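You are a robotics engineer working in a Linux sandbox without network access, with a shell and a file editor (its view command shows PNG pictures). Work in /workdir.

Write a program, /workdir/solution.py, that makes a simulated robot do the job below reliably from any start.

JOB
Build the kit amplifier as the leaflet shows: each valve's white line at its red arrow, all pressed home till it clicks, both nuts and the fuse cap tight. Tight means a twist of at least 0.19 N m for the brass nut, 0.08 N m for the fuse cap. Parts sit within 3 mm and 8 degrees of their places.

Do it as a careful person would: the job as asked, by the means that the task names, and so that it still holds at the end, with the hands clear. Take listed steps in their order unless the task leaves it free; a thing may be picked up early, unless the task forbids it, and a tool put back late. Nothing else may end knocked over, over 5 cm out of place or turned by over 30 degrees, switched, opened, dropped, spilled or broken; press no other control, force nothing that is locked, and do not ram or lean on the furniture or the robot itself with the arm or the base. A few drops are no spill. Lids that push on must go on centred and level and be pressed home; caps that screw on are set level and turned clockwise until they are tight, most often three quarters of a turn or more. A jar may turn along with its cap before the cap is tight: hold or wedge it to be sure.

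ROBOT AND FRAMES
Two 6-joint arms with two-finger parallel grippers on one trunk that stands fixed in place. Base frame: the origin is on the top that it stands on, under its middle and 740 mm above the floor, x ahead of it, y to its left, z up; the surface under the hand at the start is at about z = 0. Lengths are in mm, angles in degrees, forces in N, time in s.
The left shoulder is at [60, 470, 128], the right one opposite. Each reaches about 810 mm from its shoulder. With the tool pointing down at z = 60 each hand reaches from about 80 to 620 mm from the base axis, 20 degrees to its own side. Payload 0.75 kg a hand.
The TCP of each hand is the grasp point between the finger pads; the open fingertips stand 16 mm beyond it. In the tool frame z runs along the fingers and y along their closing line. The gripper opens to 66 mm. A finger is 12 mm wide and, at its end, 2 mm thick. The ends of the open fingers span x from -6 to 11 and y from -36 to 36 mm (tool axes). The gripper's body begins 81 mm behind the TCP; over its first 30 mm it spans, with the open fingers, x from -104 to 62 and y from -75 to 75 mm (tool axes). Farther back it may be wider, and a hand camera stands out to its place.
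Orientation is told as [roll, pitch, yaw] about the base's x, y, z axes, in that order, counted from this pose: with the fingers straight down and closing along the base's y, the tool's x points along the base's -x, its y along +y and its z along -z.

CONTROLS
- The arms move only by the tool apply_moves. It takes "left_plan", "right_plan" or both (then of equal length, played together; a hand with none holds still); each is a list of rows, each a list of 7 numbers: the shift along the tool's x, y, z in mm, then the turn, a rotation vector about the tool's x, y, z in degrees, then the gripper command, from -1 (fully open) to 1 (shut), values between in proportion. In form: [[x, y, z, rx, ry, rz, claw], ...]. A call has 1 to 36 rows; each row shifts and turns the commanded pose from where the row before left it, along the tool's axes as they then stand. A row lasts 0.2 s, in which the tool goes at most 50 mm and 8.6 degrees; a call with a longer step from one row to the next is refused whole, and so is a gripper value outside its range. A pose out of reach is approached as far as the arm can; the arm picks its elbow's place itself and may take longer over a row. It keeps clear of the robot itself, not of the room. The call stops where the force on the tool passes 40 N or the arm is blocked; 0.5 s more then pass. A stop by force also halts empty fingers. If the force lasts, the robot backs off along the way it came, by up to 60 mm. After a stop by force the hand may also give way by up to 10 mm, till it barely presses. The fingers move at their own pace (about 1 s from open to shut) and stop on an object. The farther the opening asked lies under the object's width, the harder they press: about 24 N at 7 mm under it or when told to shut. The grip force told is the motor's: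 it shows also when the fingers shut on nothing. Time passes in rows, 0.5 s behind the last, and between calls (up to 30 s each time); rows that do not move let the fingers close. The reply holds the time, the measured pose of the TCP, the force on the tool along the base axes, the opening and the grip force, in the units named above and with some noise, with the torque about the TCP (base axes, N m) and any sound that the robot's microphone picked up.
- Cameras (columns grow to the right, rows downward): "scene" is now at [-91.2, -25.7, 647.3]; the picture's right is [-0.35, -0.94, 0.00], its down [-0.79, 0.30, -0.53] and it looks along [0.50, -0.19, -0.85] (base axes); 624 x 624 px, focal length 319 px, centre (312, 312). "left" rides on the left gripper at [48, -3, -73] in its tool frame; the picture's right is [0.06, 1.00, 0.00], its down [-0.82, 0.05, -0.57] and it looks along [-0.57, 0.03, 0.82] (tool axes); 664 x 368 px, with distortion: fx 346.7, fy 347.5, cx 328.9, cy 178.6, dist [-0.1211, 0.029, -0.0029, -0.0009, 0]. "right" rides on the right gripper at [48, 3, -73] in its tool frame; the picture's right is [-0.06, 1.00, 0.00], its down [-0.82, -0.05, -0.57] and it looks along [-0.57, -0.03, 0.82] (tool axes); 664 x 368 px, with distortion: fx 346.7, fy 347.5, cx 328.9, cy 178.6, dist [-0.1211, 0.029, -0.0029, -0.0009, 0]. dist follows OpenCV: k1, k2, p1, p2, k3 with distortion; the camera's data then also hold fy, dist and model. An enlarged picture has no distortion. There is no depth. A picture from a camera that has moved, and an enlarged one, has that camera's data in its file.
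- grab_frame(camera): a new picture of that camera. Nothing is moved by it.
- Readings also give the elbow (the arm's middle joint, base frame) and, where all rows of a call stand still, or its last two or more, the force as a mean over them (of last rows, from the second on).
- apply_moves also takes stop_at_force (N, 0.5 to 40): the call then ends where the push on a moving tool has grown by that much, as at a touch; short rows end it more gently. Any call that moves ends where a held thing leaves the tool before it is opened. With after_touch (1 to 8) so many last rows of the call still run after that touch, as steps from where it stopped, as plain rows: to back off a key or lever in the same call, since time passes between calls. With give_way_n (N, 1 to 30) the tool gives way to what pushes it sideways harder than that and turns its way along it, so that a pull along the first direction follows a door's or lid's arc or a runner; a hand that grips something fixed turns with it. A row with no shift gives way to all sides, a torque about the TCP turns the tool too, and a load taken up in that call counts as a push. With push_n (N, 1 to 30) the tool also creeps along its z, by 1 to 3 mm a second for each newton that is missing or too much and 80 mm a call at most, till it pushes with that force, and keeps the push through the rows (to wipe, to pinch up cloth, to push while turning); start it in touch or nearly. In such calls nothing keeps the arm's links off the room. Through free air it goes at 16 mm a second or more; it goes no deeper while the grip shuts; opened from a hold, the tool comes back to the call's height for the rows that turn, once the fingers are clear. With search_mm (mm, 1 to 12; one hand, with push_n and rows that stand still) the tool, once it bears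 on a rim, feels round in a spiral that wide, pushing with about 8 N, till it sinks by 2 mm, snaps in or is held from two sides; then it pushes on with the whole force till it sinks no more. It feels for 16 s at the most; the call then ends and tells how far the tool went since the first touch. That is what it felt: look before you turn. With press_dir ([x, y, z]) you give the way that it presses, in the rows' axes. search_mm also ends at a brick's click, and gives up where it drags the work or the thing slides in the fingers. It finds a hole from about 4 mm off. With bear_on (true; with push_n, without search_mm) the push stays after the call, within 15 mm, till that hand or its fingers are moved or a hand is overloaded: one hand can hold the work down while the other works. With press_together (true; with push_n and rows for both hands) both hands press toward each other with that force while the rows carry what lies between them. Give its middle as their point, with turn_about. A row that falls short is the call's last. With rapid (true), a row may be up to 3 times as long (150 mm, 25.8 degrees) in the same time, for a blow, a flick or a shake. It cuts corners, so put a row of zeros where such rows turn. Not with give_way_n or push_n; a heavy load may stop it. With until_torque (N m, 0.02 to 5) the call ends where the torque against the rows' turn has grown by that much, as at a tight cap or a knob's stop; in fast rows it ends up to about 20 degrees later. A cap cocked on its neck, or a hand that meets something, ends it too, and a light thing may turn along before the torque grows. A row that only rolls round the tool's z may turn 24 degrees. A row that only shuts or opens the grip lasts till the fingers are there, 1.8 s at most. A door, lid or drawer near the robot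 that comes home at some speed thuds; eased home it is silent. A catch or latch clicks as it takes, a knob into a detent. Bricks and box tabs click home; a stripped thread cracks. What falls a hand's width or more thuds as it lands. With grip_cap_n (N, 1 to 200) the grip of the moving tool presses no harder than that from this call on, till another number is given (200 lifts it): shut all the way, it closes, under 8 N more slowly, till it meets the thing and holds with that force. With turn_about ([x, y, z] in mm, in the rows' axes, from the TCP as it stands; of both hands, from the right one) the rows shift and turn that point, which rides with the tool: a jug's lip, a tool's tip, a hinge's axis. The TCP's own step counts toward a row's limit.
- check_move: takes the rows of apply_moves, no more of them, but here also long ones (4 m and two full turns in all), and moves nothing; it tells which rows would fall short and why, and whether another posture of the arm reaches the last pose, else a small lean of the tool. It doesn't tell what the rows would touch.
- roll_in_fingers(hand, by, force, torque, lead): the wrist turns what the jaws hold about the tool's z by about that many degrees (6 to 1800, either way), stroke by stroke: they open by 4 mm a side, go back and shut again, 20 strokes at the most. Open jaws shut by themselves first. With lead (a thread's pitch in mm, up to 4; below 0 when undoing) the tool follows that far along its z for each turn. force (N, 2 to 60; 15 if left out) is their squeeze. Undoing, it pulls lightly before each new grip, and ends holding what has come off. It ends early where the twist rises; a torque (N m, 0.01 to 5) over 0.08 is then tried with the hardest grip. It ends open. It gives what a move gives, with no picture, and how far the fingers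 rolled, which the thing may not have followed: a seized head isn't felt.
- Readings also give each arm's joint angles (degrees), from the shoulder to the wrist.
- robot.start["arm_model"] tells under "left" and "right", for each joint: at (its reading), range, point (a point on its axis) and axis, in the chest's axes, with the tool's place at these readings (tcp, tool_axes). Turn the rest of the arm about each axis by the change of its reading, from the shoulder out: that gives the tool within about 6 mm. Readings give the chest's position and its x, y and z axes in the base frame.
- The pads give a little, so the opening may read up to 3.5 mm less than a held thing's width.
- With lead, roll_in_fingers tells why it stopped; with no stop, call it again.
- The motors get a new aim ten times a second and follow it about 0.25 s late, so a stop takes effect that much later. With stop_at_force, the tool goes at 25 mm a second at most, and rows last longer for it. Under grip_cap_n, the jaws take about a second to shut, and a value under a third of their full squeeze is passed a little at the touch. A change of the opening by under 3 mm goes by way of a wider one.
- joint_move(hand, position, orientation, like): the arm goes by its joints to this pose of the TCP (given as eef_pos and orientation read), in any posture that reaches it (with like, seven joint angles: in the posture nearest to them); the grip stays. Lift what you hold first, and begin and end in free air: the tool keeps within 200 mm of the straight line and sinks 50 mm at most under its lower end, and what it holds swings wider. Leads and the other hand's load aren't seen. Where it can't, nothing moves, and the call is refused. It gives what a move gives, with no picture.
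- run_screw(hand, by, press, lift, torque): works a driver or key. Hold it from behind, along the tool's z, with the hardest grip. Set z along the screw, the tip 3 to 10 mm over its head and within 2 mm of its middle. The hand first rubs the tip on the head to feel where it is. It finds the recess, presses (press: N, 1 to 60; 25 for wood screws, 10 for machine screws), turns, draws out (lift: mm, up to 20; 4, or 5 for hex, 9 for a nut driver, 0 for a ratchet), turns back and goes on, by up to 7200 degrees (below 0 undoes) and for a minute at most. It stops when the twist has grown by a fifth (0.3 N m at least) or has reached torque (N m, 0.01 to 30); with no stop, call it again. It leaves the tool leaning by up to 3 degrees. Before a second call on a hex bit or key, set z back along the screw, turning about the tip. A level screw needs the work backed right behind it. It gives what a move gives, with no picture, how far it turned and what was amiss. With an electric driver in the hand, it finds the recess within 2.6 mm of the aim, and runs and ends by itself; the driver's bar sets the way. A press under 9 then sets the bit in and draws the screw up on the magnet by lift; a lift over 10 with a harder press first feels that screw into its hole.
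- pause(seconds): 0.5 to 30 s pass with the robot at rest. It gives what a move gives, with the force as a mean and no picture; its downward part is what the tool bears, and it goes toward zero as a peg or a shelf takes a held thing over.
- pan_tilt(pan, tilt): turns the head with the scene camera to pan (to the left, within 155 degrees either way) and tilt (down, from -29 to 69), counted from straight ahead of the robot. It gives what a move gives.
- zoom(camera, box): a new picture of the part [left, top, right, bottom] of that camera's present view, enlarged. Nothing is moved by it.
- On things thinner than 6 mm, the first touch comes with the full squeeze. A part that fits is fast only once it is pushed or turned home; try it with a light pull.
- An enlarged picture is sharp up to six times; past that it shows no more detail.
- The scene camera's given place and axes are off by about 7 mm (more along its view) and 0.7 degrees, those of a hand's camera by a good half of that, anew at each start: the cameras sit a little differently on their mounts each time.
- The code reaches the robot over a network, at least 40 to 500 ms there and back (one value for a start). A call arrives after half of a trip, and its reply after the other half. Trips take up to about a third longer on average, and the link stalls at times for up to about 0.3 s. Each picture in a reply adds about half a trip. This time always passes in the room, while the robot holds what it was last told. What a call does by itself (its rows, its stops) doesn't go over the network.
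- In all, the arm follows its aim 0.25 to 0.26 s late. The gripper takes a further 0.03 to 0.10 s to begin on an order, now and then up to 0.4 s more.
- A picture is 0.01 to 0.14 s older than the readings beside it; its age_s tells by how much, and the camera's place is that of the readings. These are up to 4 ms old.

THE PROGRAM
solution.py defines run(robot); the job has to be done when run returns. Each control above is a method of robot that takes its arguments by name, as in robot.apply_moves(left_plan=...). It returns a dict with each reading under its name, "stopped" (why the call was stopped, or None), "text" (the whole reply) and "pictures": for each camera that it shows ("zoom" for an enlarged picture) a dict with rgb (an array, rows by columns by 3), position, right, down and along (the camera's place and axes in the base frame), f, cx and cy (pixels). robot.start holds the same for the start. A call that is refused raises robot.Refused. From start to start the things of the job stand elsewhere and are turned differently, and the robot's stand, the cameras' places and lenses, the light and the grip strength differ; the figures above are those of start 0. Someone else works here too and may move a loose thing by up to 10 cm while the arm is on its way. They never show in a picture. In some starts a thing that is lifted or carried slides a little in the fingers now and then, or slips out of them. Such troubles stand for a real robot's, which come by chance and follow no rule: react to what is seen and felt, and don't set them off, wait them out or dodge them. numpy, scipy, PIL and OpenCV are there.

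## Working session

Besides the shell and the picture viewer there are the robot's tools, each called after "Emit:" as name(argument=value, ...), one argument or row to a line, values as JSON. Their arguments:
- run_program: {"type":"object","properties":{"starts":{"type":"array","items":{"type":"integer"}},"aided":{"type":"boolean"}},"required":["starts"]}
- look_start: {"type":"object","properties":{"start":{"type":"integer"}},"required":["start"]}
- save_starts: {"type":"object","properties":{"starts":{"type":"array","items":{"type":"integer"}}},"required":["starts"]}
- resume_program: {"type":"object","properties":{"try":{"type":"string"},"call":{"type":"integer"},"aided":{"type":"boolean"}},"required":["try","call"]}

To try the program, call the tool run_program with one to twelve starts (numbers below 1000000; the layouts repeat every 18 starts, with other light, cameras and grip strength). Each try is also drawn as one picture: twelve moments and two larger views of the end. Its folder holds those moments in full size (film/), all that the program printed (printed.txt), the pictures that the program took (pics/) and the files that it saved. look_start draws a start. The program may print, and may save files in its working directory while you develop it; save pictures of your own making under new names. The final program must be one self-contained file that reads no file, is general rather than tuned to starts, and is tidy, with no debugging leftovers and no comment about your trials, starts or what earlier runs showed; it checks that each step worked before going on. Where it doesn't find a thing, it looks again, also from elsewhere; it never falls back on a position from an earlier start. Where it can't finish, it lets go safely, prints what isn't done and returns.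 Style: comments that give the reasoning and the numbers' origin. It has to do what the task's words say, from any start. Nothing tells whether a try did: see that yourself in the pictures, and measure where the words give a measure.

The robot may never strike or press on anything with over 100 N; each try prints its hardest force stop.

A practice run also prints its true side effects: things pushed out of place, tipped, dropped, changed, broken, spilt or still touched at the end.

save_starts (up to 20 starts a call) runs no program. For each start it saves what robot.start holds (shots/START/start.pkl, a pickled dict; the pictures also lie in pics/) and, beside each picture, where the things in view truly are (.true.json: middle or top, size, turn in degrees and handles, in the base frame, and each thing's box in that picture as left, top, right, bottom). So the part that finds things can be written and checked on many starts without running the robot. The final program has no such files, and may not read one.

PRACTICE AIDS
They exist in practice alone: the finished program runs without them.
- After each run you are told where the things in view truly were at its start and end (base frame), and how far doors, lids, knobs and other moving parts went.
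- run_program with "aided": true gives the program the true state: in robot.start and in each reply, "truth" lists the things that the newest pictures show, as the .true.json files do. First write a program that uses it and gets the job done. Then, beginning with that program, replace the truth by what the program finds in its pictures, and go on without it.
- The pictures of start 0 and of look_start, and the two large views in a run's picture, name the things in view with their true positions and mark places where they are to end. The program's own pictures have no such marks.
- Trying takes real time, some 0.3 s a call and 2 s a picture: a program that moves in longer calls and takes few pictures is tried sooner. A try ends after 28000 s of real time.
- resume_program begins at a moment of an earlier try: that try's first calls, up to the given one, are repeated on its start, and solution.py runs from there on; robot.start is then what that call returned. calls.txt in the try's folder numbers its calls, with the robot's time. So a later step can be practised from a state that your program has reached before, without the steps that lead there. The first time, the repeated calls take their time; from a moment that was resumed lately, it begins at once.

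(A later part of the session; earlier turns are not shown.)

```bash
cd /workdir; cat src/40_arm.py; cat src/50_room.py
```

```text
# ---------------------------------------------------------------------------------------------
# The arms. Links and ranges are those of robot.start["arm_model"]; both arms are counted with
# the right arm's signs, and the joint that has no range is left out.
# ---------------------------------------------------------------------------------------------

UPPER_ARM, UPPER_ARM_BEND = np.hypot(60, 300), np.degrees(np.arctan2(60, 300))
FOREARM, WRIST_TO_TCP, OPENING = 300.0, 199.7, 66.0
TOOL_DOWN = turn(1, 180)
# Kept a few degrees inside the true ranges, and clear of the straight elbow and wrist.
JOINT_LOW = np.array([-165, -95, 24, -150, 12, -170])
JOINT_HIGH = np.array([165, 66, 168, 150, 123, 170])


def links(shoulder, q):
    """Frames at the six joints (the axes are z, y, y, z, y, z) and at the TCP."""
    waist = shift(*shoulder) @ turn(2, q[0])
    upper = waist @ turn(1, q[1])
    elbow = upper @ shift(60, 0, 300) @ turn(1, q[2])
    forearm = elbow @ turn(2, q[3])
    wrist = forearm @ shift(z=FOREARM) @ turn(1, q[4])
    hand = wrist @ turn(2, q[5])
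    return waist, upper, elbow, forearm, wrist, hand, hand @ shift(z=WRIST_TO_TCP)


def joints(shoulder, tools):
    """Joint angles for tool poses, elbow up; NaN where one is too far off."""
    wrist = tools[..., :3, 3] - WRIST_TO_TCP * tools[..., :3, 2] - shoulder
    cosine = (length(wrist) ** 2 - UPPER_ARM ** 2 - FOREARM ** 2) / (2 * UPPER_ARM * FOREARM)
    bend = np.arccos(np.where(abs(cosine) < 1, cosine, np.nan))
    waist = np.arctan2(wrist[..., 1], wrist[..., 0])
    upper = (np.arctan2(length(wrist[..., :2]), wrist[..., 2])
             - np.arctan2(FOREARM * np.sin(bend), UPPER_ARM + FOREARM * np.cos(bend)))
    # The rows of the tool's axes, turned back by the waist and by the forearm's pitch.
    x, y, z = np.moveaxis(tools[..., :3, :3], -2, 0)
    c, s = np.cos(waist)[..., None], np.sin(waist)[..., None]
    x, y = c * x + s * y, c * y - s * x
    c, s = np.cos(upper + bend)[..., None], np.sin(upper + bend)[..., None]
    x, z = c * x - s * z, s * x + c * z
    q = [waist, upper, bend, np.arctan2(y[..., 2], x[..., 2]),
         np.arctan2(np.hypot(x[..., 2], y[..., 2]), z[..., 2]), np.arctan2(z[..., 1], -z[..., 0])]
    return np.degrees(np.stack(q, -1)) + (0, -UPPER_ARM_BEND, UPPER_ARM_BEND, 0, 0, 0)


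def slack(q):
    """How far each joint hangs from its command, and how far its friction lets it trail.

    Both follow the levers of the links' weights; the factors are fitted to steps in free air.
    """
    a = np.radians([q[1] + UPPER_ARM_BEND, q[1] + q[2], q[3], q[4]])
    (upper, fore, roll, pitch), c = np.sin(a), np.cos(a)
    hand = fore * c[3] + c[1] * pitch * c[2]
    sag = (0, 1.1 * upper + 0.6 * fore + 0.1 * hand, 0.55 * fore + 0.1 * hand,
           -0.55 * fore * pitch * roll, 0.35 * (c[1] * pitch + fore * c[3] * c[2]), 0)
    band = 0.25, max(0.48 * (upper + fore + 0.67 * hand) - 0.05, 0.15), 0.45, 0.15, 0.1, 0.22
    return np.array(sag), np.array(band)


class Calibration:
    """A Kalman filter for all that the readings get wrong.

    For each arm: six joint offsets, its camera's seat (a twist) and the give of its three
    pitch joints under their own weight. Then the scene camera's seat and the chassis's pose.
    Every picture of the chassis ties them together.
    """

    ARM = {"left": slice(0, 15), "right": slice(15, 30)}
    SEAT = {"left": slice(6, 12), "right": slice(21, 27), "scene": slice(30, 36)}
    CHASSIS = slice(36, 42)

    def __init__(self):
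        arm = [1.5, 1.5, 1.5, 2.5, 2.5, 2.5] + [3] * 3 + [0.4] * 3 + [0.4] * 3
        self.x = np.zeros(42)
        self.covariance = np.diag(np.array(arm * 2 + [6, 6, 9] + [0.6] * 3 + [1] * 6) ** 2)
        self.anchor = np.eye(4)
        self.arms = {}

    def free_chassis(self, rough):
        """Forgets where the chassis was; it still stands flat on the table."""
        self.anchor = rough
        self.x[self.CHASSIS] = 0
        self.covariance[self.CHASSIS] = self.covariance[:, self.CHASSIS] = 0
        self.covariance[self.CHASSIS, self.CHASSIS] = np.diag(
            np.array([20, 20, 0.5, 0.03, 0.03, 4]) ** 2)

    def loosen_chassis(self):
        """Allows for the chassis having slid by a millimetre or two."""
        self.covariance[self.CHASSIS, self.CHASSIS] += np.diag([1.5, 1.5, 0, 0, 0, 0.5]) ** 2

    def chassis(self, x=None):
        return self.anchor @ twist((self.x if x is None else x)[self.CHASSIS])

    def offsets(self, name, q, x=None):
        """True minus read joint angles. The give follows the lever of the links beyond."""
        own = (self.x if x is None else x)[self.ARM[name]]
        upper, fore, hand = np.sin(np.radians(np.cumsum(q[[1, 2, 4]]) + (UPPER_ARM_BEND, 0, 0)))
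        return own[:6] + (0, own[12] * (upper + 0.6 * fore + 0.2 * hand),
                          own[13] * (fore + 0.3 * hand), 0, own[14] * hand, 0)

    def camera(self, view, x=None):
        x = self.x if x is None else x
        seat = twist(x[self.SEAT[view.camera]])
        if view.camera == "scene":
            return view.stated @ seat
        arm = self.arms[view.camera]
        q = view.joints + self.offsets(arm.name, view.joints, x)
        return links(arm.shoulder, q)[-1] @ arm.mount @ seat

    def apparent(self, view):
        """How the chassis's apparent pose in a view depends on the state, and its covariance."""
        back = inverse(self.chassis()) @ self.camera(view)
        _, slopes = derivative(
            lambda x: untwist(back @ inverse(self.camera(view, x)) @ self.chassis(x)), self.x)
        # What no constant explains, about the camera: 0.25 mm and 0.05 degrees a picture.
        _, loose = derivative(lambda x: untwist(back @ twist(x) @ inverse(back)), np.zeros(6))
        noise = loose @ np.diag(np.array([0.25] * 3 + [0.05] * 3) ** 2) @ loose.T
        return slopes, noise, slopes @ self.covariance @ slopes.T + noise

    def learn(self, view, fit, slopes, noise):
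        """Takes in a fit that was made with the expectation from apparent() as its prior."""
        expected = slopes @ self.covariance @ slopes.T + noise
        gain = self.covariance @ slopes.T @ np.linalg.inv(expected)
        seen, before = inverse(view.pose) @ fit.pose, self.x
        for _ in range(3):
            miss = untwist(inverse(self.chassis()) @ self.camera(view) @ seen)
            self.x = before + gain @ (miss + slopes @ (self.x - before))
        self.covariance = self.covariance - gain @ (expected - fit.covariance) @ gain.T
        if view.camera != "scene":
            # Load and posture change the offsets a little, so the filter never quite freezes.
            first = self.ARM[view.camera].start
            self.covariance[range(first, first + 6), range(first, first + 6)] += 0.02 ** 2
        view.pose = self.chassis() @ inverse(seen)


def hand_pieces(width):
    """The gripper's convex pieces: two fingers, their two carriages and the body. Each is a pair
    of rectangles (x, x, y, y, z) in the tool frame."""
    tips, roots, carriages = ([(x0, x1, s * (width / 2 + y0), s * (width / 2 + y1), z) for s in (-1, 1)]
                              for x0, x1, y0, y1, z in
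                              ((-6, 7, 0, 2.5, 16.5), (-27, 31, 2, 21, -45), (-23, 23, 3, 24, -75)))
    body = [(-26, 26, -76, 76, -75, -102), (26, 60, -13, 13, -68, -110),
            (-112, 30, -28, 28, -97, -140), (-36, 36, -36, 36, -140, -235)]
    return np.array([*zip(tips, roots), *zip(roots, carriages),
                     *[(box[:5], box[:4] + box[5:]) for box in body]], float)


def corners(piece):
    return piece[:, [[0, 2, 4], [0, 3, 4], [1, 3, 4], [1, 2, 4]]].reshape(-1, 3)


def surface(pieces, step):
    """Points all over some pieces of the gripper, no farther apart than the step."""
    points = []
    for a, b in pieces:
        for share in np.linspace(0, 1, int(abs(b[4] - a[4]) / step) + 2):
            x0, x1, y0, y1, z = a + share * (b - a)
            x, y = np.meshgrid(np.linspace(x0, x1, int(abs(x1 - x0) / step) + 2),
                               np.linspace(y0, y1, int(abs(y1 - y0) / step) + 2))
            outer = (x == x0) | (x == x1) | (y == y0) | (y == y1) | (share == 0)
            points.append(np.stack([x, y, 0 * x + z], -1)[outer])
    return np.vstack(points)


def finger_points(width):
    pieces = hand_pieces(width)
    return np.vstack([surface(pieces[:2], 8), surface(pieces[2:4], 16)])


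BODY_POINTS = surface(hand_pieces(0)[4:], 20)


class Arm:
    """One arm, moved by true poses of its TCP."""

    def __init__(self, robot, name, calibration):
        self.robot, self.name, self.calibration = robot, name, calibration
        calibration.arms[name] = self
        model = robot.start["arm_model"][name]
        self.shoulder = np.add(robot.start["chest position"], model["point"][1])
        self.signs = np.array([model["axis"][0][2], 1, 1] * 2)[[0, 1, 2, 3, 4, 3]]
        # All that was heard, and where the hand was when a latch gave way.
        self.sounds, self.pops = [], []
        # Tool poses that the robot has turned down.
        self.barred = []
        self.read(robot.start)
        self.mount = inverse(self.stated) @ stated_pose(robot.start["pictures"][name])
        self.command = self.stated
        self.synced = False
        self.extra, self.doubt = np.zeros((6, 2)), np.tile(np.diag([0.3, 0.1]) ** 2, (6, 1, 1))
        self.claw = -1.0
        # The part in the fingers, and its pose in the tool frame.
        self.load = self.hold = None

    def read(self, reply):
        self.reply = reply
        axes = Rotation.from_euler("xyz", reply[self.name + "_orientation"], degrees=True)
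        self.stated = frame(axes.as_matrix(), reply[self.name + "_eef_pos"]) @ TOOL_DOWN
        self.q = self.joints_at(self.stated)
        self.width = reply[self.name + "_width"]
        self.sounds += [reply["heard"]] if "heard" in reply else []
        self.pops += [self.stated[:3, 3]] * (reply.get("heard") == "pop")
        return reply

    def joints_at(self, stated):
        """The joint readings are rounded to 0.1 degree, the pose is finer: use that if it can."""
        told = np.delete(self.reply[self.name + "_joint angles"], 2) * self.signs
        q = joints(self.shoulder, stated)
        return told + wrap(q - told) if q[2] > 20 else told

    def pose_at(self, q):
        return links(self.shoulder, q + self.calibration.offsets(self.name, q))[-1]

    @property
    def pose(self):
        return self.pose_at(self.q)

    def solve(self, pose):
        """Joint readings that give a true pose; None out of reach."""
        q = joints(self.shoulder, pose)
        q = q - self.calibration.offsets(self.name, q - self.calibration.offsets(self.name, q))
        return q if (q > JOINT_LOW).all() and (q < JOINT_HIGH).all() else None

    def elbow_y(self, q):
        """How far to the right the arm sticks out: by its elbow (48 mm thick), or leaning back by
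        the corner of its upper arm (35 mm)."""
        waist, upper = np.sin(np.radians(q[..., 0])), np.radians(q[..., 1])
        return self.shoulder[1] + np.minimum(
            UPPER_ARM * np.sin(upper + np.radians(UPPER_ARM_BEND)) * waist - 48,
            300 * np.sin(upper) * waist - 35)

    def reach(self, pose):
        q = self.solve(pose)
        if q is None:
            raise Trouble("out of reach")
        return q

    def play(self, commands):
        """Plays commanded joint angles, a row for each, split up where a row would be too long."""
        rows = []
        for q in commands:
            goal = links(self.shoulder, q)[-1]
            whole = untwist(inverse(self.command) @ goal)
            only_rolls = abs(whole[:5]).max() < 0.02
            count = int(max(length(whole[:3]) / 48, length(whole[3:]) / (23.9 if only_rolls else 8.4))) + 1
            for left in range(count, 0, -1):
                step = untwist(inverse(self.command) @ goal) / left
                step[:5] *= not only_rolls
                self.command = self.command @ twist(step)
                rows.append([*map(float, step), float(self.claw)])
        for first in range(0, len(rows), 36):
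            reply = self.send(rows[first:first + 36])
            if reply["stopped"]:
                break
        return reply

    def send(self, rows, **options):
        reply = self.read(self.robot.apply_moves(**{self.name + "_plan": rows}, **options))
        if reply["stopped"] or "out of reach" in reply["text"] or "push_n" in options:
            # After a stop or a guided move the robot's command is only roughly known.
            self.command, self.synced = self.stated, False
        return reply

    def sync(self):
        """joint_move takes an absolute pose, which makes the command known again. For free air."""
        if self.synced:
            return
        goal = links(self.shoulder, self.resting(self.q))[-1]
        turns = Rotation.from_matrix((goal @ TOOL_DOWN)[:3, :3]).as_euler("xyz", degrees=True)
        try:
            self.read(self.robot.joint_move(
                hand=self.name, position=goal[:3, 3].tolist(), orientation=turns.tolist(),
                like=self.reply[self.name + "_joint angles"]))
            self.command, self.synced = goal, True
        except self.robot.Refused:
            pass

    def resting(self, q):
        """The command under which the joints stay at q."""
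        return q - slack(q)[0] - self.extra[:, 0]

    def leading(self, path):
        """Commands for a run of joint angles, each just far enough ahead to make its joint slide."""
        ways = np.tanh(np.diff([self.q, *path], axis=0) / 0.06)
        return [self.resting(q) + (slack(q)[1] - self.extra[:, 1]) * way for q, way in zip(path, ways)]

    def permits(self, *poses):
        """Whether the robot would go through some poses; it keeps well off its own body."""
        path = [*map(self.solve, poses)]
        if any(q is None for q in path):
            return False
        self.sync()
        commands = self.leading([*np.linspace(self.q, path[0], 8)[1:], *path[1:]])
        goals = [self.command] + [links(self.shoulder, q)[-1] for q in commands]
        rows = [[*map(float, untwist(inverse(a) @ b)), self.claw] for a, b in zip(goals, goals[1:])]
        return "short" not in self.robot.check_move(**{self.name + "_plan": rows})["text"]

    def follow(self, path, touching=False):
        """Runs along joint angles. The lead is taken back at the end, or the joints would creep on."""
        steps, commands = np.diff([self.q, *path], axis=0), self.leading(path)
        reply = self.play(commands + [commands[-1], self.resting(path[-1])])
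        if reply["stopped"] and not touching:
            raise Trouble(reply["stopped"])
        if self.synced and not touching:
            self.learn(self.q - path[-1], np.tanh(steps[-1] / 0.06), abs(steps).sum())

    def wind(self, command):
        """Turns the hand clockwise to a command; returns the torque against that, in N m."""
        reply = self.play([command])
        if reply["stopped"]:
            raise Trouble(reply["stopped"])
        return -self.pose[:3, 2] @ reply[self.name + "_moment"]

    def learn(self, miss, way, travelled):
        """A Kalman filter for each joint: how much more it hangs and how much less it trails than
        slack() says. A joint lands within about 0.12 degree; its sag drifts as the arm travels."""
        self.doubt[:, 0, 0] += min(0.001 * travelled, 0.05)
        self.doubt[:, 1, 1] += 0.0005
        slopes = np.stack([np.ones(6), way], 1) * (abs(way) > 0.8)[:, None]
        both = (self.doubt @ slopes[..., None])[..., 0]
        gain = both / ((both * slopes).sum(1) + 0.12 ** 2)[:, None]
        self.extra = np.clip(self.extra + gain * miss[:, None], (-3, -0.4), (3, 0.2))
        self.doubt -= gain[:, :, None] * both[:, None]

    def settle(self, goal, within, point=(0, 0, 0), way=EZ):
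        """Nudges the joints till a point of the tool frame is so near to where the goal puts it.

        Errors along the way it will go on count less. The wrist joints jump by 0.3 degree when they
        break free, so they are left alone once the tool points right to 0.8 degree, and each try
        asks for less.
        """
        for nudges in range(8):
            miss = put(goal, point) - put(self.pose, point)
            askew = length(untwist(inverse(goal) @ self.pose)[3:]) > 0.8
            near = length(miss - 0.7 * (miss @ way) * way) < within + 0.12 * nudges
            if nudges == 7 or near and not askew:
                return
            if askew:
                self.follow([self.reach(goal)])
            else:
                _, slopes = derivative(
                    lambda q: put(self.pose_at(np.r_[q, self.q[3:]]), point), self.q[:3])
                self.follow([self.q + np.r_[np.linalg.solve(slopes, miss), 0, 0, 0]])

    def dip(self, goal, point, above, below, within=0.5):
        """Lets a point of the tool frame down through where a goal puts it, from so far above to so
        far below, by the shoulder alone. Returns how far above that place it ends.

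        Joints that move together get out of step by their friction, which throws the point a
        millimetre aside. One joint keeps to its arc, and drags nothing if it is held up.
        """
        q, target = self.reach(goal), put(goal, point)
        down = np.degrees(1 / length((target - self.shoulder)[:2])) * np.eye(6)[1]
        start = self.pose_at(q - above * down)
        self.line(start, 4, touching=True)
        self.settle(start, within, point, unit(put(start, point) - target))
        drop = put(self.pose, point)[2] - target[2] + below
        self.follow(np.linspace(self.q, self.q + drop * down, int(abs(drop) / 1.6) + 2)[1:], touching=True)
        return put(self.pose, point)[2] - target[2]

    @property
    def give(self):
        """How far beyond a contact the tool is asked to go to press with 6 N. The shoulder yields
        a radian to 150 N m, so the arm is four times as stiff at half the reach."""
        return 6 * length((self.pose[:3, 3] - self.shoulder)[:2]) ** 2 / 150e3

    def nudge_down(self, depth):
        """Asks the shoulder alone for so many mm more, and half a degree for its friction; but for
        no more than it takes to press lightly."""
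        reach = length((self.pose[:3, 3] - self.shoulder)[:2])
        down = min(np.degrees(depth / reach) + 0.5, np.degrees(self.give / reach)) * np.eye(6)[1]
        self.follow([self.q + share * down for share in (0.6, 0.8, 1)], touching=True)

    def undip(self, height):
        """Lifts the tool by the shoulder alone."""
        up = -np.degrees(height / length((self.pose[:3, 3] - self.shoulder)[:2])) * np.eye(6)[1]
        self.follow(np.linspace(self.q, self.q + up, int(height / 4) + 2)[1:], touching=True)

    def sweep(self, *stops):
        """Joint angles from here through the stops, one set for each row, slower at the end."""
        path, q = [], self.q
        for stop in stops:
            marks = [self.pose_at(q + (stop - q) * k / 4) for k in range(5)]
            steps = np.array([untwist(inverse(a) @ b) for a, b in zip(marks, marks[1:])])
            count = int(4 * max(length(steps[:, :3]).max() / 40, length(steps[:, 3:]).max() / 7.5)) + 1
            path += [q + (stop - q) * (k + 1) / count for k in range(count)]
            q = stop
        before = path[-2] if len(path) > 1 else self.q
        return np.array(path[:-1] + [before + 0.7 * (q - before), q])

    def line(self, goal, step, touching=False):
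        """Goes straight to a pose, by at most so many mm a row."""
        if not touching:
            self.sync()
        start = self.pose
        whole = untwist(inverse(start) @ goal)
        count = int(max(length(whole[:3]) / step, length(whole[3:]) / 6)) + 1
        self.follow([self.reach(between(start, goal, (k + 1) / count)) for k in range(count)], touching)

    def rise(self, height):
        """Lifts the command straight up from wherever a push has left it."""
        rows = int(height / 4) + 1
        self.command = lifted(self.command, height)
        return self.send([[*map(float, height / rows * self.stated[2, :3]), 0.0, 0.0, 0.0, self.claw]] * rows)

    def still(self, count):
        return [[0.0] * 6 + [self.claw]] * count

    def press(self, force, rows=6, **options):
        """Pushes straight down, however the tool leans."""
        return self.send(self.still(rows), push_n=force, press_dir=(-self.pose[2, :3]).tolist(), **options)

    def set_opening(self, width):
        """The fingers follow during the next rows."""
        self.claw = float(np.clip(1 - 2 * width / OPENING, -1, 1))

    def jaws(self, width):
        self.set_opening(width)
        self.send(self.still(1))


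# ---------------------------------------------------------------------------------------------
# Keeping clear of things
# ---------------------------------------------------------------------------------------------

AMPLE = 20.0


def clearances(solids, poses, points):
    """For each pose, how near its points come to the table or a solid (AMPLE at the most)."""
    poses = np.asarray(poses)
    placed = points @ poses[:, :3, :3].transpose(0, 2, 1) + poses[:, None, :3, 3]
    least = np.minimum(placed[..., 2].min(1), AMPLE)
    owner, placed = np.repeat(np.arange(len(poses)), len(points)), placed.reshape(-1, 3)
    low, high = placed.min(0) - AMPLE, placed.max(0) + AMPLE
    for solid in solids:
        if (solid.low < high).all() and (solid.high > low).all():
            near = np.flatnonzero(placed[:, 2] < solid.high[2] + AMPLE)
            for axis in range(2):
                along = placed[near, axis]
                near = near[(along > solid.low[axis] - AMPLE) & (along < solid.high[axis] + AMPLE)]
            np.minimum.at(least, owner[near], solid.gap(placed[near]))
    return least


def route(arm, goal, solids, points, wall):
    """Joint angles to pass on the way to a tool pose: up, across and down, as low as is clear.

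    It keeps 12 mm from the solids, though near its ends it need be no clearer than they are.
    Long ways pass over the tallest loose part (108 mm), in case one has been moved unseen.
    """
    def overhead(pose, level):
        """Raises the lowest point to a level. The hand leans about that point: toward the
        shoulder when it is too far off, away from it when the arm would fold too tightly."""
        lowest = min(put(pose, points), key=lambda point: point[2])
        stops, rise = [], level - lowest[2]
        axis = unit(np.cross(EZ, arm.shoulder - lowest))
        for step in np.diff(np.r_[0:rise:25, max(rise, 0)]):
            pose, lowest = lifted(pose, step), lowest + step * EZ
            for _ in range(20):
                q = arm.solve(pose)
                if q is not None and q[2] > 30 and arm.elbow_y(q) > wall + 7:
                    stops.append(q)
                    break
                sense = -1.5 if joints(arm.shoulder, pose)[2] > 80 else 1
                pose = shift(*lowest) @ twist(np.r_[0, 0, 0, sense * axis]) @ shift(*-lowest) @ pose
        return stops

    def shortfall(stops):
        path = [arm.q]
        for a, b in zip([arm.q] + stops, stops):
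            count = int(abs(b - a) @ (0.6, 0.6, 0.5, 0.3, 0.3, 0.12)) + 1
            path += [a + (b - a) * (k + 1) / count for k in range(count)]
        poses = np.array([arm.pose_at(q) for q in path])
        gaps = np.minimum(clearances(solids, poses, points), arm.elbow_y(np.array(path)) - wall + 6)
        away = length(poses[:, None, :3, 3] - poses[[0, -1], :3, 3])
        return (np.minimum((gaps[[0, -1]] - 1 + 0.05 * away).min(1), 12) - gaps).max()

    def detours(a, b):
        """Straight across; with the arm folded, which keeps it off the far things; or swerving."""
        yield []
        yield [q * (1, 0, 0, 0, 0, 1) + (0, -15, 95, 0, 95, 0) for q in (a, b)]
        for waist, roll in ((20, 0), (-20, 0), (0, 70), (0, -70), (40, 0), (-40, 0)):
            yield [np.clip((a + b) / 2 + (waist, 0, 0, 0, 0, roll), JOINT_LOW, JOINT_HIGH)]

    @functools.cache
    def ways(level):
        ups, downs = overhead(start, level), overhead(goal, level)[::-1] + [end]
        return [ups + middle + downs for middle in detours([arm.q, *ups][-1], downs[0])]

    start, end, options = arm.pose, arm.reach(goal), []
    near = length(goal[:3, 3] - start[:3, 3]) < 70
    for detour in range(8):
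        for level in (0, 90, 125, 170, 215, 280)[0 if near else 2:]:
            stops = ways(level)[detour]
            options.append((shortfall(stops), stops))
            if options[-1][0] <= 0.8 * detour:
                return stops
    missing, stops = min(options, key=lambda option: option[0])
    if missing > 8:
        raise Trouble("no clear way")
    return stops
```

```bash
cd /workdir; ls runs | tail -30; cat tmp/st.py; cat dev/sl.sh; sed -n 1,400p runs/024_start123/log.txt | grep -n -v "chassis\|look" | cut -c1-200 | head -120
```

```text
022_start57
022_start59
022_start62
022_start64
022_start65
022_start66
023_start72
023_start73
023_start74
023_start75
023_start76
023_start77
023_start78
023_start80
023_start82
023_start83
023_start84
023_start86
024_start100
024_start108
024_start109
024_start114
024_start115
024_start117
024_start121
024_start123
024_start90
024_start91
024_start96
024_start97
"""bench from a stateN.pkl"""
import sys; sys.path[:0]=['/workdir/dev','/workdir/tmp']
from p1 import *
from pv import load,pview,render
def from_state(run,n):
    st=pickle.load(open('/workdir/runs/%s/state%d.pkl'%(run,n),'rb')); lay=int(run.split('start')[1])%18
    b=mkbench(18+lay); b.calibration.x=st['x']; b.calibration.anchor=st['anchor']; b.wall=st['wall']; b.racks=[(RACKS[i],p) for i,p in st['racks']]; b.leaflets=st['leaflets']
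    b.loose,b.mounted,allp=[],[],[]
    for k,pose,m,marked in st['parts']:
        p=Part(KINDS[k],pose); p.marked=marked; allp.append(p)
        if m: p.seat=inverse(b.chassis)@pose; b.mounted.append(p)
        else: b.loose.append(p)
    for a,(q,w,hold,i) in zip(b.arms,st['arms']): a.q,a.width,a.hold,a.load=q,w,hold,None if i is None else allp[i]
    return b
#!/bin/bash
# sl.sh RUN FROM TO : log lines by call number
awk -v a=$2 -v b=$3 '{n=substr($2,2)+0} n>=a && n<=b' /workdir/runs/$1/log.txt | grep -vE "chassis (left|right|scene) sup 0.[5-9]" | sed -E 's/ +/ /g; s/moved\(tool\)/mv/; s/true-mine/tm/; s/^ ?[0-9.]+ //; s/\[apply_moves\] //; s/the (left|right) tool went since the first touch/went/; s/stopped in row [0-9]+ \((left|right) hand\)://' | cut -c1-${4:-150}
12:  54.5 #29 SURVEY
14:  54.5 #39    missing [] racks 3 leaflets 2 fallen ['rectifier valve', 'small valve'] min score 0.55
15:  54.5 #39 PICK small valve right at [ 166.9 -138.8   28.5] lean 0 tilt 0 open 39.0 score 0.75
18: 103.9 #51    hold [-0.2 -0.  -0.2 -0.7  0.2 -0. ] true-mine [ 0.6 -0.3  0.8] yaw 64 tilt 1 z [190.0, 248.0]
20: 103.9 #52      contrast max 1 at 199 -> (None, False)
22: 109.0 #54      contrast max 2 at 76 -> (None, False)
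24: 115.9 #56      contrast max 2 at 274 -> (None, False)
26: 124.9 #59      contrast max 97 at 330 -> (np.float64(330.24748750690014), False)
28: 127.4 #61      contrast max 106 at 335 -> (np.float64(332.8802344337835), True)
29: 127.4 #61    line True
30: 127.4 #61 MOUNT small valve [35. -8.]
32: 130.8 #63    hold [ 0.4  0.2  0.1 -0.1  0.2 -0. ] true-mine [0.9 0.7 1.9] yaw 1 tilt 0 z [69.0, 126.0]
34: 139.9 #70      dip(6) -3.0 miss [-0.3 -0.4] [ 0.5  0.1  4.2 -0.2 -0.2  0.3] F [-1.5, -1.8, -2.2] [0.0, -0.02, -0.04] w 19.7 
35: 141.7 #71       [apply_moves] heard: snap
36: 141.7 #71      lower -2 [ 0.4 -0.3 -1.1 -0.1  0.   0.2] F [-1.6, 0.5, 0.9] [-0.14, -0.01, 0.15] w 19.7 
37: 141.7 #71    inserted True ['snap'] tool lean 1
40: 144.6 #75    mounted true-mine [ 0. -0.  1.] yaw 1 tilt 0 z [51.0, 108.0] likeness 0.56
41: 144.6 #75 PICK small valve right at [ 258.3 -380.6   10.7] lean 87 tilt 90 open 39.0 score 0.55
44: 163.0 #85    hold [ 0.5  0.   0.3 -0.  -0.2 -0. ] true-mine [ 1.7  0.9 -0.5] yaw -58 tilt 90 z [24.0, 45.0]
45: 163.0 #85    line False
46: 163.0 #85 SET DOWN [ 290.3 -529.2   10.4]
48: 174.2 #87    hold [ 0.2  0.2  0.1 -0.3 -0.3  0. ] true-mine [3.  2.1 0.8] yaw 75 tilt 91 z [15.0, 39.0]
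49: 178.8 #89      dip(2) -1.5 miss [1.5 0. ]  F [-1.9, 1.4, 9.4] [0.02, 0.1, -0.01] w 20.0 
50: 182.4 #91 PICK small valve right at [ 316.7 -515.2   10.4] lean 90 tilt 45 open 39.0 score 0.55
53: 195.7 #101    hold [ 0.   0.1  0.  -0.3 -0.  -0. ] true-mine [-0.2  0.5  1.1] yaw -70 tilt 90 z [21.0, 48.0]
55: 201.4 #103    hold [ 0.  -0.   0.1 -0.6  0.1 -0. ] true-mine [ 0.8  2.5 -2.5] yaw -161 tilt 1 z [188.0, 245.0]
57: 201.4 #104      contrast max 97 at 112 -> (np.float64(111.79159555358419), False)
59: 214.1 #107    hold [ 0.3  0.   0.2 -0.   0.6  0. ] true-mine [ 3.1 -0.9 -3.2] yaw -160 tilt 2 z [188.0, 246.0]
62: 224.0 #111    hold [-0.3  0.3 -0.1 -0.3 -0.9  0. ] true-mine [-0.8  2.8 -2.3] yaw -161 tilt 2 z [187.0, 245.0]
64: 224.0 #112      contrast max -0 at 63 -> (np.float64(111.79159555358419), False)
66: 232.7 #114    hold [-0.2 -0.   0.   0.6  0.2  0. ] true-mine [ 2.6 -1.5 -3.2] yaw -161 tilt 0 z [185.0, 242.0]
69: 240.4 #117    hold [-0.3  0.1 -0.  -0.3 -0.5 -0. ] true-mine [-1.4  2.6 -1.2] yaw -161 tilt 2 z [191.0, 249.0]
71: 240.4 #118      contrast max 3 at 53 -> (np.float64(111.79159555358419), False)
73: 247.4 #120    hold [ 0.2 -0.   0.1  0.7  0.3  0. ] true-mine [ 2.2 -2.1 -2.1] yaw -161 tilt 1 z [188.0, 246.0]
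76: 253.4 #123    hold [-0.4  0.  -0.  -0.  -1.  -0. ] true-mine [-1.2  1.5 -1.1] yaw -162 tilt 2 z [189.0, 247.0]
78: 253.4 #124      contrast max 1 at 4 -> (np.float64(111.79159555358419), False)
79: 253.4 #124    line False
80: 253.4 #124 SET DOWN [  75. -155.    0.]
82: 260.1 #126    hold [-0.1 -0.7  0.1 -0.2  0.4 -0. ] true-mine [ 0.8 -3.4 -3. ] yaw -161 tilt 1 z [14.0, 71.0]
83: 264.8 #128      dip(2) 2.8 miss [-0.6  0.2]  F [-0.2, -1.2, 4.1] [-0.05, -0.08, 0.03] w 19.8 
84: 267.8 #130 PICK small valve right at [  74.3 -155.3   28.5] lean 0 tilt 12 open 39.0 score 0.55
87: 284.3 #141    hold [-0.2 -0.3 -0.3 -0.4  0.1  0. ] true-mine [-1.2 -0.3  1.1] yaw -161 tilt 1 z [190.0, 248.0]
89: 284.3 #142      contrast max 0 at 292 -> (None, False)
91: 289.4 #144      contrast max 1 at 78 -> (None, False)
93: 297.0 #146      contrast max -0 at 173 -> (None, False)
95: 299.6 #148      contrast max 84 at 103 -> (np.float64(103.58824131226916), False)
97: 309.9 #151      contrast max 100 at 111 -> (np.float64(107.55608300419553), True)
98: 309.9 #151    line True
99: 309.9 #151 SET DOWN [135.  -5.   0.]
101: 314.9 #153    hold [-0.3  1.4 -0.2  0.4  0.3 -0. ] true-mine [-0.1 -0.9  0.6] yaw 2 tilt 0 z [19.0, 76.0]
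102: 320.3 #156      dip(3) -0.1 miss [-0.5  1.9]  F [-1.6, -5.4, -0.9] [0.08, -0.08, -0.03] w 19.7 
103: 323.3 #158 PICK small valve left at [133.9  -2.1  28.5] lean 0 tilt 0 open 39.0 score 0.55
106: 345.8 #168    hold [-0.1  0.2 -0.1 -0.1  0.  -0. ] true-mine [-2.9  0.4  0.9] yaw 1 tilt 1 z [192.0, 250.0]
108: 345.8 #169      contrast max 90 at 272 -> (np.float64(271.58429516241307), False)
110: 348.6 #171      contrast max 70 at 274 -> (np.float64(272.9044555630476), True)
111: 348.6 #171    line True
112: 348.6 #171 MOUNT small valve [-35.  -8.]
114: 352.4 #173    hold [ 0.2 -0.1  0.   0.4 -0.3  0. ] true-mine [-1.  -0.3  0.6] yaw -2 tilt 0 z [67.0, 125.0]
116: 362.9 #181      dip(7) -1.0 miss [0.  0.1] [-0.4 -0.5  6.2 -0.2  0.2 -0.1] F [-0.3, 1.7, -0.7] [0.05, 0.02, 0.01] w 19.5 
117: 364.5 #182      nudge 3.5 [-0.  -0.3  1.  -0.5  0.7 -0.1] F [-0.5, 0.4, 0.4] [-0.11, -0.1, -0.02] w 19.5 
118: 365.9 #183      lower -2 [ 0.3 -0.1  0.8 -0.  -0.1 -0.2] F [1.6, -2.6, 4.1] [0.17, 0.1, 0.0] w 19.5 
119: 367.7 #184       [apply_moves] heard: snap
120: 367.7 #184      press 11  [ 0.4 -0.3 -0.2  0.2 -0.6 -0.2] F [0.72, -1.29, 10.51] [0.25, 0.31, -0.03] w 19.5 unsynced
121: 367.7 #184    inserted True ['snap'] tool lean 1
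124: 371.6 #189    mounted true-mine [-1. -0.  1.] yaw -2 tilt 0 z [51.0, 108.0] likeness 0.66
125: 371.6 #189 PICK valve shield right at [ 125.4 -210.7   24. ] lean 0 tilt 0 open 46.0 score 0.85
127: 395.6 #203 MOUNT valve shield [35. -8.]
129: 400.2 #205    hold [ 0.5 -0.2 -0.3  0.6  0.6  0. ] true-mine [-0.8 -0.2  1.8] yaw 18 tilt 1 z [125.0, 174.0]
131: 407.0 #210      dip(4) -7.0 miss [-0.2  0.2] [-2.3  1.  51.  -0.4  0.3 -0.1] F [0.1, 0.2, -0.8] [-0.09, 0.05, 0.0] w 26.9 
132: 410.0 #211       [apply_moves] heard: pop
133: 415.4 #215      dip(5) -0.9 miss [-0.  -0.6] [ 1.2 -0.8  6.8 -0.  -0.2 -0.1] F [1.5, 2.9, 4.7] [-0.13, 0.04, -0.07] w 26.9 
134: 417.0 #216      nudge 3.6 [ 2.5 -1.1  5.8  0.1 -0.1 -0.1] F [-2.6, -4.0, 4.0] [0.06, 0.06, 0.06] w 27.0 
135: 418.6 #217      nudge 2.6 [ 3.7 -0.1  0.   0.4  0.5  0. ] F [1.3, 4.1, 2.3] [-0.17, 0.12, -0.01] w 27.0 
136: 420.1 #218      lower 2 [ 1.   0.2  1.  -0.1 -0.2  0.1] F [-1.4, -0.1, -1.9] [0.12, -0.01, 0.01] w 27.1 
137: 420.1 #218    inserted True ['snap', 'pop'] tool lean 1
140: 422.9 #222    mounted true-mine [ 0. -0.  1.] yaw -169 tilt 0 z [51.0, 99.0] likeness 0.72
141: 422.9 #222 PRESS HOME small valve right
143: 431.0 #227       [apply_moves] heard: snap
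144: 431.0 #227      dip(3) -1.4 miss [ 0.5 -0.1]  F [3.6, 6.7, 7.6] [-0.12, 0.05, 0.0] w 0.0 
145: 433.0 #228    pressed -1.4 ['snap', 'pop', 'snap']
146: 433.0 #228 PRESS HOME valve shield right
148: 446.6 #238       [apply_moves] heard: snap
149: 446.6 #238      dip(8) -1.1 miss [-0.2  0.4]  F [1.9, 2.6, 7.0] [-0.14, 0.06, -0.07] w 24.1 
150: 448.6 #239    pressed -1.1 ['pop', 'snap', 'snap']
151: 448.6 #239 PRESS HOME small valve right
153: 462.1 #249      dip(8) -0.7 miss [0.2 0.2]  F [0.3, 1.5, 1.9] [-0.03, -0.02, -0.02] w 0.0 
154: 464.1 #250    pressed -0.7 ['pop', 'snap', 'snap']
155: 464.1 #250 PRESS HOME valve shield right
157: 475.3 #258      dip(6) -0.9 miss [ 0.4 -0.6]  F [-2.8, -4.5, 0.1] [-0.09, 0.01, 0.06] w 23.7 
158: 477.6 #259    pressed -0.9 ['pop', 'snap', 'snap']
159: 477.6 #259 PRESS HOME small valve right
161: 491.4 #269      dip(8) -0.7 miss [0.1 0.4]  F [-4.3, -6.8, -0.5] [0.05, -0.04, 0.0] w 0.0 
162: 493.4 #270       [apply_moves] heard: pop
163: 499.4 #273       [apply_moves] heard: snap
164: 499.4 #273      dip(3) -0.8 miss [ 0.1 -0.4]  F [-2.6, -5.3, 1.3] [0.03, -0.09, -0.01] w 0.0 
165: 501.4 #274    pressed -0.8 ['snap', 'pop', 'snap']
166: 501.4 #274 PRESS HOME small valve right
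168: 513.2 #282      dip(6) -0.5 miss [-0.6 -0.2]  F [-4.7, -9.9, -2.0] [0.06, 0.0, 0.04] w 0.0 
169: 515.4 #283    pressed -0.5 ['snap', 'pop', 'snap']
170: 515.4 #283 PICK valve shield right at [ 237.5 -416.4   24. ] lean 0 tilt 12 open 46.0 score 0.88
172: 529.5 #292 MOUNT valve shield [-35.  -8.]
174: 535.5 #294    hold [-0.6  0.5  0.  -0.   0.5 -0. ] true-mine [-0.3  0.8  1. ] yaw -139 tilt 1 z [116.0, 165.0]
176: 547.0 #303      dip(8) -6.1 miss [-1.1 -0.1] [ 0.6 -0.2 51.9  0.3 -0.4 -0.4] F [1.0, 2.9, -0.9] [0.08, 0.0, -0.08] w 27.0 
177: 559.7 #311      dip(8) -0.4 miss [0.9 0.5] [-1.3  0.2  7.3  0.1  0.3  0.1] F [-1.2, -2.0, 0.4] [-0.09, 0.05, -0.01] w 27.0 
178: 561.3 #312       [apply_moves] heard: pop
179: 561.3 #312      nudge 4.1 [-2.9 -0.6  6.9  0.   0.2  0.1] F [1.2, 2.4, 3.1] [-0.1, 0.08, -0.01] w 27.0 
180: 571.9 #320      dip(7) -5.7 miss [0.3 0.5] [-1.  -0.5  2.   0.8 -0.6  0.2] F [2.6, 3.8, 0.6] [-0.12, 0.07, -0.01] w 27.0 
181: 573.0 #321      lower 2 [-1.1 -0.4  0.9  0.2 -0.  -0. ] F [1.4, 2.3, 0.6] [-0.12, 0.11, -0.02] w 27.0 
182: 573.0 #321    inserted True ['pop', 'snap', 'pop'] tool lean 11
185: 575.8 #325    mounted true-mine [-1. -0.  1.] yaw -171 tilt 0 z [51.0, 99.0] likeness 0.76
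186: 575.8 #325 PRESS HOME small valve right
188: 588.8 #334       [apply_moves] heard: snap
189: 588.8 #334      dip(7) -0.5 miss [ 0.2 -0.1]  F [0.8, 2.4, 3.6] [-0.03, -0.03, -0.02] w 0.1 
190: 590.8 #335    pressed -0.5 ['snap', 'pop', 'snap']
191: 590.8 #335 PRESS HOME valve shield right
193: 600.8 #342       [apply_moves] heard: snap
194: 600.8 #342      dip(5) -0.7 miss [-0.3 -0.3]  F [-2.2, -3.2, 0.5] [0.02, -0.03, -0.05] w 23.9 
195: 602.8 #343    pressed -0.7 ['pop', 'snap', 'snap']
196: 602.8 #343 PRESS HOME small valve right
198: 615.1 #352      dip(7) -0.6 miss [0.3 0.6]  F [1.2, 0.0, 5.2] [-0.16, 0.02, -0.01] w 0.0 
```

```bash
cd /workdir; cat tmp/k6.py; echo ----; cat tmp/k8.py; echo ----; cat dev/pv.py; echo ---; cat src/20_edges.py | sed -n 1,232p
```

```text
import sys,glob; sys.path[:0]=['/workdir/dev']
from pv import *
S=[]
for f in sorted(glob.glob('/workdir/runs/02[23]_*/pics.pkl')):
    for p in load(f.split('/')[-2]):
        if p.get('tag') in('check_hold','locate','confirm','tighten') and 'seen' in p: p['run']=f.split('/')[-2]; S.append(p)
pickle.dump(S,open('/workdir/tmp/looks.pkl','wb')); print(len(S))
import collections
D=collections.defaultdict(list)
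for p in S:
    k=KINDS[p['kind']]; v=pview(p); a=likeness([v],k,p['seen']); P=k.paints; k.paints=[]; b=likeness([v],k,p['seen']); k.paints=P
    if b-a>0.08 and b>0.5: D[k.name,p['tag']].append('%s#%d %.2f/%.2f'%(p['run'][-2:],p['n'],a,b))
for k,v in D.items(): print(k,v)
for band in [(14.1,12,14.1,47),(14.1,28,14.1,47),(14.1,38,14.1,47),(14.1,48,12,48)]:
    SHIELD.paints=[(band,COPPER)]
    print(band,np.sort([round(likeness([pview(p)],SHIELD,p['seen']),2) for p in S if KINDS[p['kind']] is SHIELD])[:14].round(2).tolist())
----
from st import *
np.set_printoptions(precision=1)
P=load('023_start73'); b=from_state('023_start73',988); b.loose=[p for p in b.loose if p.kind is not FUSE]
p=[p for p in P if p['n']==988 and p['tag']=='survey'][-1]; v=pview(p)
f=find_parts([v],{FUSE:1},TABLE,b.supports(),b.racks,b.parts()); print([(q.centre,q.score,lean(q.pose)) for q in f])
place=steps()[7].places[0]
rng=np.random.default_rng(0)
for at in [(73,-269),(200,-250),(280,-380),(150,-100),(400,-330)]:
  for yaw in (81,261,0,180):
    T=shift(*at,3.1)@turn(2,yaw)@turn(1,90)@shift(z=-16)
    p=Part(FUSE,T); b.loose.append(p); pl=Planner(b,FUSE)
    w=pl.best(p,place,b.arms); b.loose.remove(p)
    print(at,yaw,'%.1f'%w[0],*([w[1].name,'z %.1f tilt %.0f'%(w[2][2,3],angle(w[2][:3,2],-EZ)),w[4] is None] if np.isfinite(w[0]) else []))
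pl=Planner(b,FUSE)
for a in b.arms: print(a.name,pl.at_place(a,place,pl.all_grasps,None)[0].min(1)[18:50].reshape(4,8))
print(b.chassis[:3,3],put(b.chassis,place.seat[:3,3]))
----
"""pv.py RUN n n n : montage of logged pictures with the fits drawn"""
import sys; sys.path[:0]=['/workdir/dev']
from data import *
def load(run): return pickle.load(open('/workdir/runs/%s/pics.pkl'%run,'rb'))
def pview(p):
    pic=dict(p['p']); pic['rgb']=cv2.imdecode(pic['png'],1); v=mkview(pic,p['cam'],p['pose'])
    for name,(pose,w) in p['tool'].items():
        if p['cam'] in('scene',name):
            for h in hand_pieces(w)[:None if p['cam']=='scene' else 4]: v.cover(put(pose,corners(h)))
    return v
def render(p,dots=True):
    v=pview(p); img=v.rgb.copy()
    if dots:
        cs,_=cv2.findContours(v.covered,cv2.RETR_LIST,cv2.CHAIN_APPROX_SIMPLE); cv2.drawContours(img,cs,-1,(0,120,255),1)
        if 'seen' in p:
            k=KINDS[p['kind']]
            for pose,col in((p['guess'],(255,0,255)),(p['seen'],(0,255,0))):
                px,_=in_picture(v,moved(pose,k.outline(put(inverse(pose),v.eye))))
                for q in px[v.shows(px,0)]: cv2.circle(img,tuple(map(int,q.round())),1,col,-1)
        else: img=draw(v,moved(p['chassis'],chassis_outline(put(inverse(p['chassis']),v.eye))),img)
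    cv2.putText(img,'%d %s'%(p['n'],p['tag']),(5,15),0,.5,(255,255,0),1); return img
if __name__=='__main__':
    P=load(sys.argv[1]); dots=not os.environ.get('RAW'); ims=[render([p for p in P if p['n']==int(n)][-1],dots) for n in sys.argv[2:]]
    mont(ims,'/workdir/tmp/v.png',min(len(ims),int(os.environ.get('COLS',2))),float(os.environ.get('SC',1)))
---


# ---------------------------------------------------------------------------------------------
# Pictures, and fitting the edges of a known shape to them
# ---------------------------------------------------------------------------------------------

def stated_pose(picture):
    u, _, v = np.linalg.svd(np.array([picture["right"], picture["down"], picture["along"]]).T)
    return frame(u @ v, picture["position"])


class View:
    """A picture with the best known pose of its camera."""

    def __init__(self, picture, camera):
        self.camera = camera
        self.rgb = picture["rgb"]
        self.stated = self.pose = stated_pose(picture)
        self.focal = np.array([picture["f"], picture.get("fy", picture["f"])])
        self.centre = np.array([picture["cx"], picture["cy"]])
        self.lens = picture.get("dist")
        self.size = np.array(self.rgb.shape[1::-1])
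        # The square root evens out contrast between sunlit and shaded places; the blur takes
        # the grain and the sharpening halos out.
        self.tone = cv2.GaussianBlur(np.sqrt(self.rgb.astype(np.float32) + 8) * 16, (0, 0), 0.8)
        self.covered = np.zeros(self.rgb.shape[:2], np.uint8)
        dx, dy = (cv2.Sobel(self.tone, -1, *order, scale=1 / 8) for order in ((1, 0), (0, 1)))
        xx, xy, yy = (np.einsum("ijk,ijk->ij", a, b) for a, b in ((dx, dx), (dx, dy), (dy, dy)))
        self.slopes = np.sqrt(xx + yy)
        # The edges' doubled direction as a vector: 1 long on a clear edge, 0 on plain ground.
        # Grain gives a squared slope of about 2; an edge of 6 counts half.
        self.field = np.dstack([xx - yy, 2 * xy]) / (xx + yy + 6)[..., None]

    @property
    def eye(self):
        return self.pose[:3, 3]

    def project(self, points):
        seen = put(inverse(self.pose), points)
        # Points far outside the picture are held back, as the lens formula folds over there.
        xy = np.clip(seen[..., :2] / np.maximum(seen[..., 2:], 1.0), -2, 2)
        if self.lens is not None:
            k1, k2, p1, p2, _ = self.lens
            x, y = xy[..., 0], xy[..., 1]
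            r2 = x * x + y * y
            gain = 1 + k1 * r2 + k2 * r2 * r2
            xy = np.stack([x * gain + 2 * p1 * x * y + p2 * (r2 + 2 * x * x),
                           y * gain + p1 * (r2 + 2 * y * y) + 2 * p2 * x * y], -1)
        return xy * self.focal + self.centre

    def rays(self, pixels):
        xy = (np.asarray(pixels, float) - self.centre) / self.focal
        if self.lens is not None:
            xy = cv2.undistortPoints(xy.reshape(-1, 1, 2), np.eye(3), np.array(self.lens)
                                     ).reshape(xy.shape)
        return unit(np.concatenate([xy, np.ones_like(xy[..., :1])], -1)) @ self.pose[:3, :3].T

    def on_level(self, pixels, z):
        rays = self.rays(pixels)
        return self.eye + rays * (z - self.eye[2]) / np.minimum(rays[..., 2:], -0.05)

    def scale(self, point):
        """Pixels to the millimetre at a point."""
        return self.focal[0] / max((point - self.eye) @ self.pose[:3, 2], 1.0)

    def shows(self, pixels, border=3):
        inside = ((pixels > border) & (pixels < self.size - 1 - border)).all(-1)
        at = np.clip(pixels, 0, self.size - 1).astype(int)
        return inside & (self.covered[at[..., 1], at[..., 0]] == 0)

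    def cover(self, points):
        """Marks what a convex thing with these corners hides."""
        ahead = put(inverse(self.pose), points)[:, 2] > 5
        if ahead.sum() > 2:
            hull = cv2.convexHull(self.project(points[ahead]).round().astype(np.int32))
            cv2.fillConvexPoly(self.covered, hull, 1)

    def without(self, solids):
        """The same view with what these solids fill left out."""
        view = copy.copy(self)
        view.covered = self.covered.copy()
        for solid in solids:
            view.cover(solid.corners())
        return view

    def sample(self, pixels, image=None):
        at = np.atleast_2d(pixels).astype(np.float32)
        at = at if at.ndim == 3 else at[:, None]
        values = cv2.remap(self.tone if image is None else image, at[..., 0], at[..., 1],
                           cv2.INTER_LINEAR, borderMode=cv2.BORDER_REPLICATE)
        return values.reshape(pixels.shape[:-1] + (-1,))


# An outline is an array with a row for each sample of an edge: its place and the edge's way.

def arc(x, y, z, radius, count, start=0, end=360):
    a = np.radians(start + (np.arange(count) + 0.5) / count * (end - start))
    c, s = np.cos(a), np.sin(a)
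    return np.stack([x + radius * c, y + radius * s, z + 0 * c, -s, c, 0 * c], 1)


def stroke(a, b, count):
    a, b = np.array(a, float), np.array(b, float)
    share = (np.arange(count)[:, None] + 0.5) / count
    return np.hstack([a + share * (b - a), np.tile(unit(b - a), (count, 1))])


def moved(pose, outline):
    return np.hstack([put(pose, outline[:, :3]), outline[:, 3:] @ pose[:3, :3].T])


def in_picture(view, outline):
    """Pixels and edge normals of an outline that is given in the base frame."""
    pixels = view.project(outline[:, :3])
    along = unit(view.project(outline[:, :3] + 0.1 * outline[:, 3:]) - pixels)
    return pixels, np.stack([-along[:, 1], along[:, 0]], 1)


def nearest_edges(view, pixels, normals, reach):
    """Offset along each normal to the most likely edge within reach, and that edge's weight."""
    steps = np.arange(-reach - 1, reach + 1.01, 0.5)
    lines = pixels[:, None] + steps[:, None] * normals[:, None]
    side = normals[:, None, ::-1] * (1.2, -1.2)
    profile = (view.sample(lines + side) + view.sample(lines - side)) / 2
    slope = length(profile[:, 2:] - profile[:, :-2])
    steps, middle = steps[2:-2], slope[:, 1:-1]
    peak = (middle >= slope[:, 2:]) & (middle > slope[:, :-2])
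    # A strong edge counts no more than a clear one (slope 15), so that nearness decides.
    merit = peak * np.minimum(middle, 15) * np.exp(-0.5 * (steps / (0.6 * reach)) ** 2)
    row, best = np.arange(len(pixels)), merit.argmax(1)
    a, b, c = slope[row, best], slope[row, best + 1], slope[row, best + 2]
    offset = steps[best] + np.clip(0.25 * (a - c) / np.minimum(a - 2 * b + c, -1e-6), -0.5, 0.5)
    return offset, np.clip((b - 2) / 8, 0, 1) * (merit.max(1) > 0)


class Fit:
    """A shape's pose fitted to the edges in some views.

    outline(view, pose) gives the edges that the view should show, in the shape's own frame.
    spread is how far the pose may lie from the guess: six deviations along the shape's axes,
    or their covariance. reaches are the search widths in pixels, one for each round.
    """

    def __init__(self, views, outline, guess, spread, reaches=(5, 4, 3, 2, 2), start=None):
        spread = np.asarray(spread, float)
        prior = np.diag(spread ** -2) if spread.ndim == 1 else np.linalg.inv(spread)
        self.pose = guess if start is None else start
        for reach in reaches:
            rows = np.vstack([self.measure(v, outline(v, self.pose), reach) for v in views])
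            slopes, offsets, weights = rows[:, :6], rows[:, 6], rows[:, 7]
            drift, step = untwist(inverse(guess) @ self.pose), np.zeros(6)
            for _ in range(4):
                miss = offsets - slopes @ step
                robust = weights / (1 + (miss / (0.3 * reach)) ** 2) ** 2
                # Neighbouring samples share their errors: each counts as good to 1 pixel only.
                self.information = slopes.T @ (robust[:, None] * slopes)
                step = np.linalg.solve(self.information + prior,
                                       slopes.T @ (robust * offsets) - prior @ drift)
            self.pose = self.pose @ twist(step)
        self.covariance = np.linalg.inv(self.information + prior)
        self.count = len(rows)
        self.hits = (weights * (abs(miss) < 0.9)).sum()
        self.support = self.hits / max(self.count, 1)

    def measure(self, view, outline, reach):
        placed = moved(self.pose, outline)
        pixels, normals = in_picture(view, placed)
        keep = view.shows(pixels)
        if not keep.any():
            return np.zeros((0, 8))
        offsets, weights = nearest_edges(view, pixels[keep], normals[keep], reach)
        slopes = np.stack([((view.project(placed[keep, :3] + 0.1 * axis) - pixels[keep])
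                            * normals[keep]).sum(1) / 0.1 for axis in self.pose[:3, :3].T], 1)
        turning = np.radians(np.cross(outline[keep, :3], slopes))
        return np.column_stack([slopes, turning, offsets, weights])


def doubled(normals):
    x, y = normals.T
    return np.stack([x * x - y * y, 2 * x * y], 1).astype(np.float32)


class EdgeMap:
    """A view's edges, shrunk and blurred, for sliding outlines over them.

    An outline scores +1 on clear edges of its own direction and -1 on edges across it, so that
    a tangle of other edges gives no more than plain ground does.
    """

    MARGIN = 120

    def __init__(self, view, shrink, blur=0.6):
        self.view, self.shrink = view, shrink
        field = cv2.GaussianBlur(view.field * (view.covered == 0)[..., None], (0, 0), blur * shrink)
        scaling = np.array([[1 / shrink, 0, self.MARGIN], [0, 1 / shrink, self.MARGIN]])
        field = cv2.warpAffine(field, scaling, (view.size / shrink).astype(int) + 2 * self.MARGIN)
        # Wood grain has a direction all over, which must not pass for an edge.
        field -= cv2.GaussianBlur(field, (0, 0), 4)
        self.field = np.ascontiguousarray(field.transpose(2, 0, 1))

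    def busy(self, point, half):
        """Whether there are clear edges of all directions round a point: more than lines give."""
        scale = self.view.scale(point) / self.shrink
        x, y = self.view.project(point) / self.shrink + self.MARGIN
        x0, x1, y0, y1 = np.maximum([x, x, y, y] + half * scale * np.array([-1, 1, -1, 1]), 0).astype(int)
        slanted = self.field[1, y0:y1, x0:x1]
        return min((slanted > 0.3).sum(), (slanted < -0.3).sum()) > 3 * scale

    def best(self, outline, reach):
        """The best mean score of an outline (base frame) within reach pixels, and its shift."""
        pixels, normals = in_picture(self.view, outline)
        n = min(int(reach / self.shrink) + 1, self.MARGIN // 2)
        side, count = 2 * n + 1, len(pixels)
        windows = np.lib.stride_tricks.sliding_window_view(self.field, (side, side), (1, 2))
        x, y = np.clip(np.round(pixels / self.shrink).astype(int) + self.MARGIN - n,
                       0, np.array(windows.shape[2:0:-1]) - 1).T
        scores = doubled(normals).ravel() @ windows[[0, 1], y[:, None], x[:, None]].reshape(-1, side ** 2)
        row, column = divmod(scores.argmax(), side)
        return scores.max() / max(count, 1), np.array([column - n, row - n]) * self.shrink


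def agreement(view, outline):
    """The score of each sample of an outline (base frame) that the view shows, with a play of
    0.6 mm to either side for what the shapes leave out."""
    pixels, normals = in_picture(view, outline)
    keep = view.shows(pixels)
    if not keep.any():
        return np.zeros(0)
    play = max(0.6 * view.scale(outline[:, :3].mean(0)), 0.7)
    lines = pixels[keep, None] + np.array([-play, 0, play])[:, None] * normals[keep, None]
    scores = (view.sample(lines, view.field) * doubled(normals[keep])[:, None]).sum(2)
    return (scores.max(1) + scores.mean(1)) / 2
```

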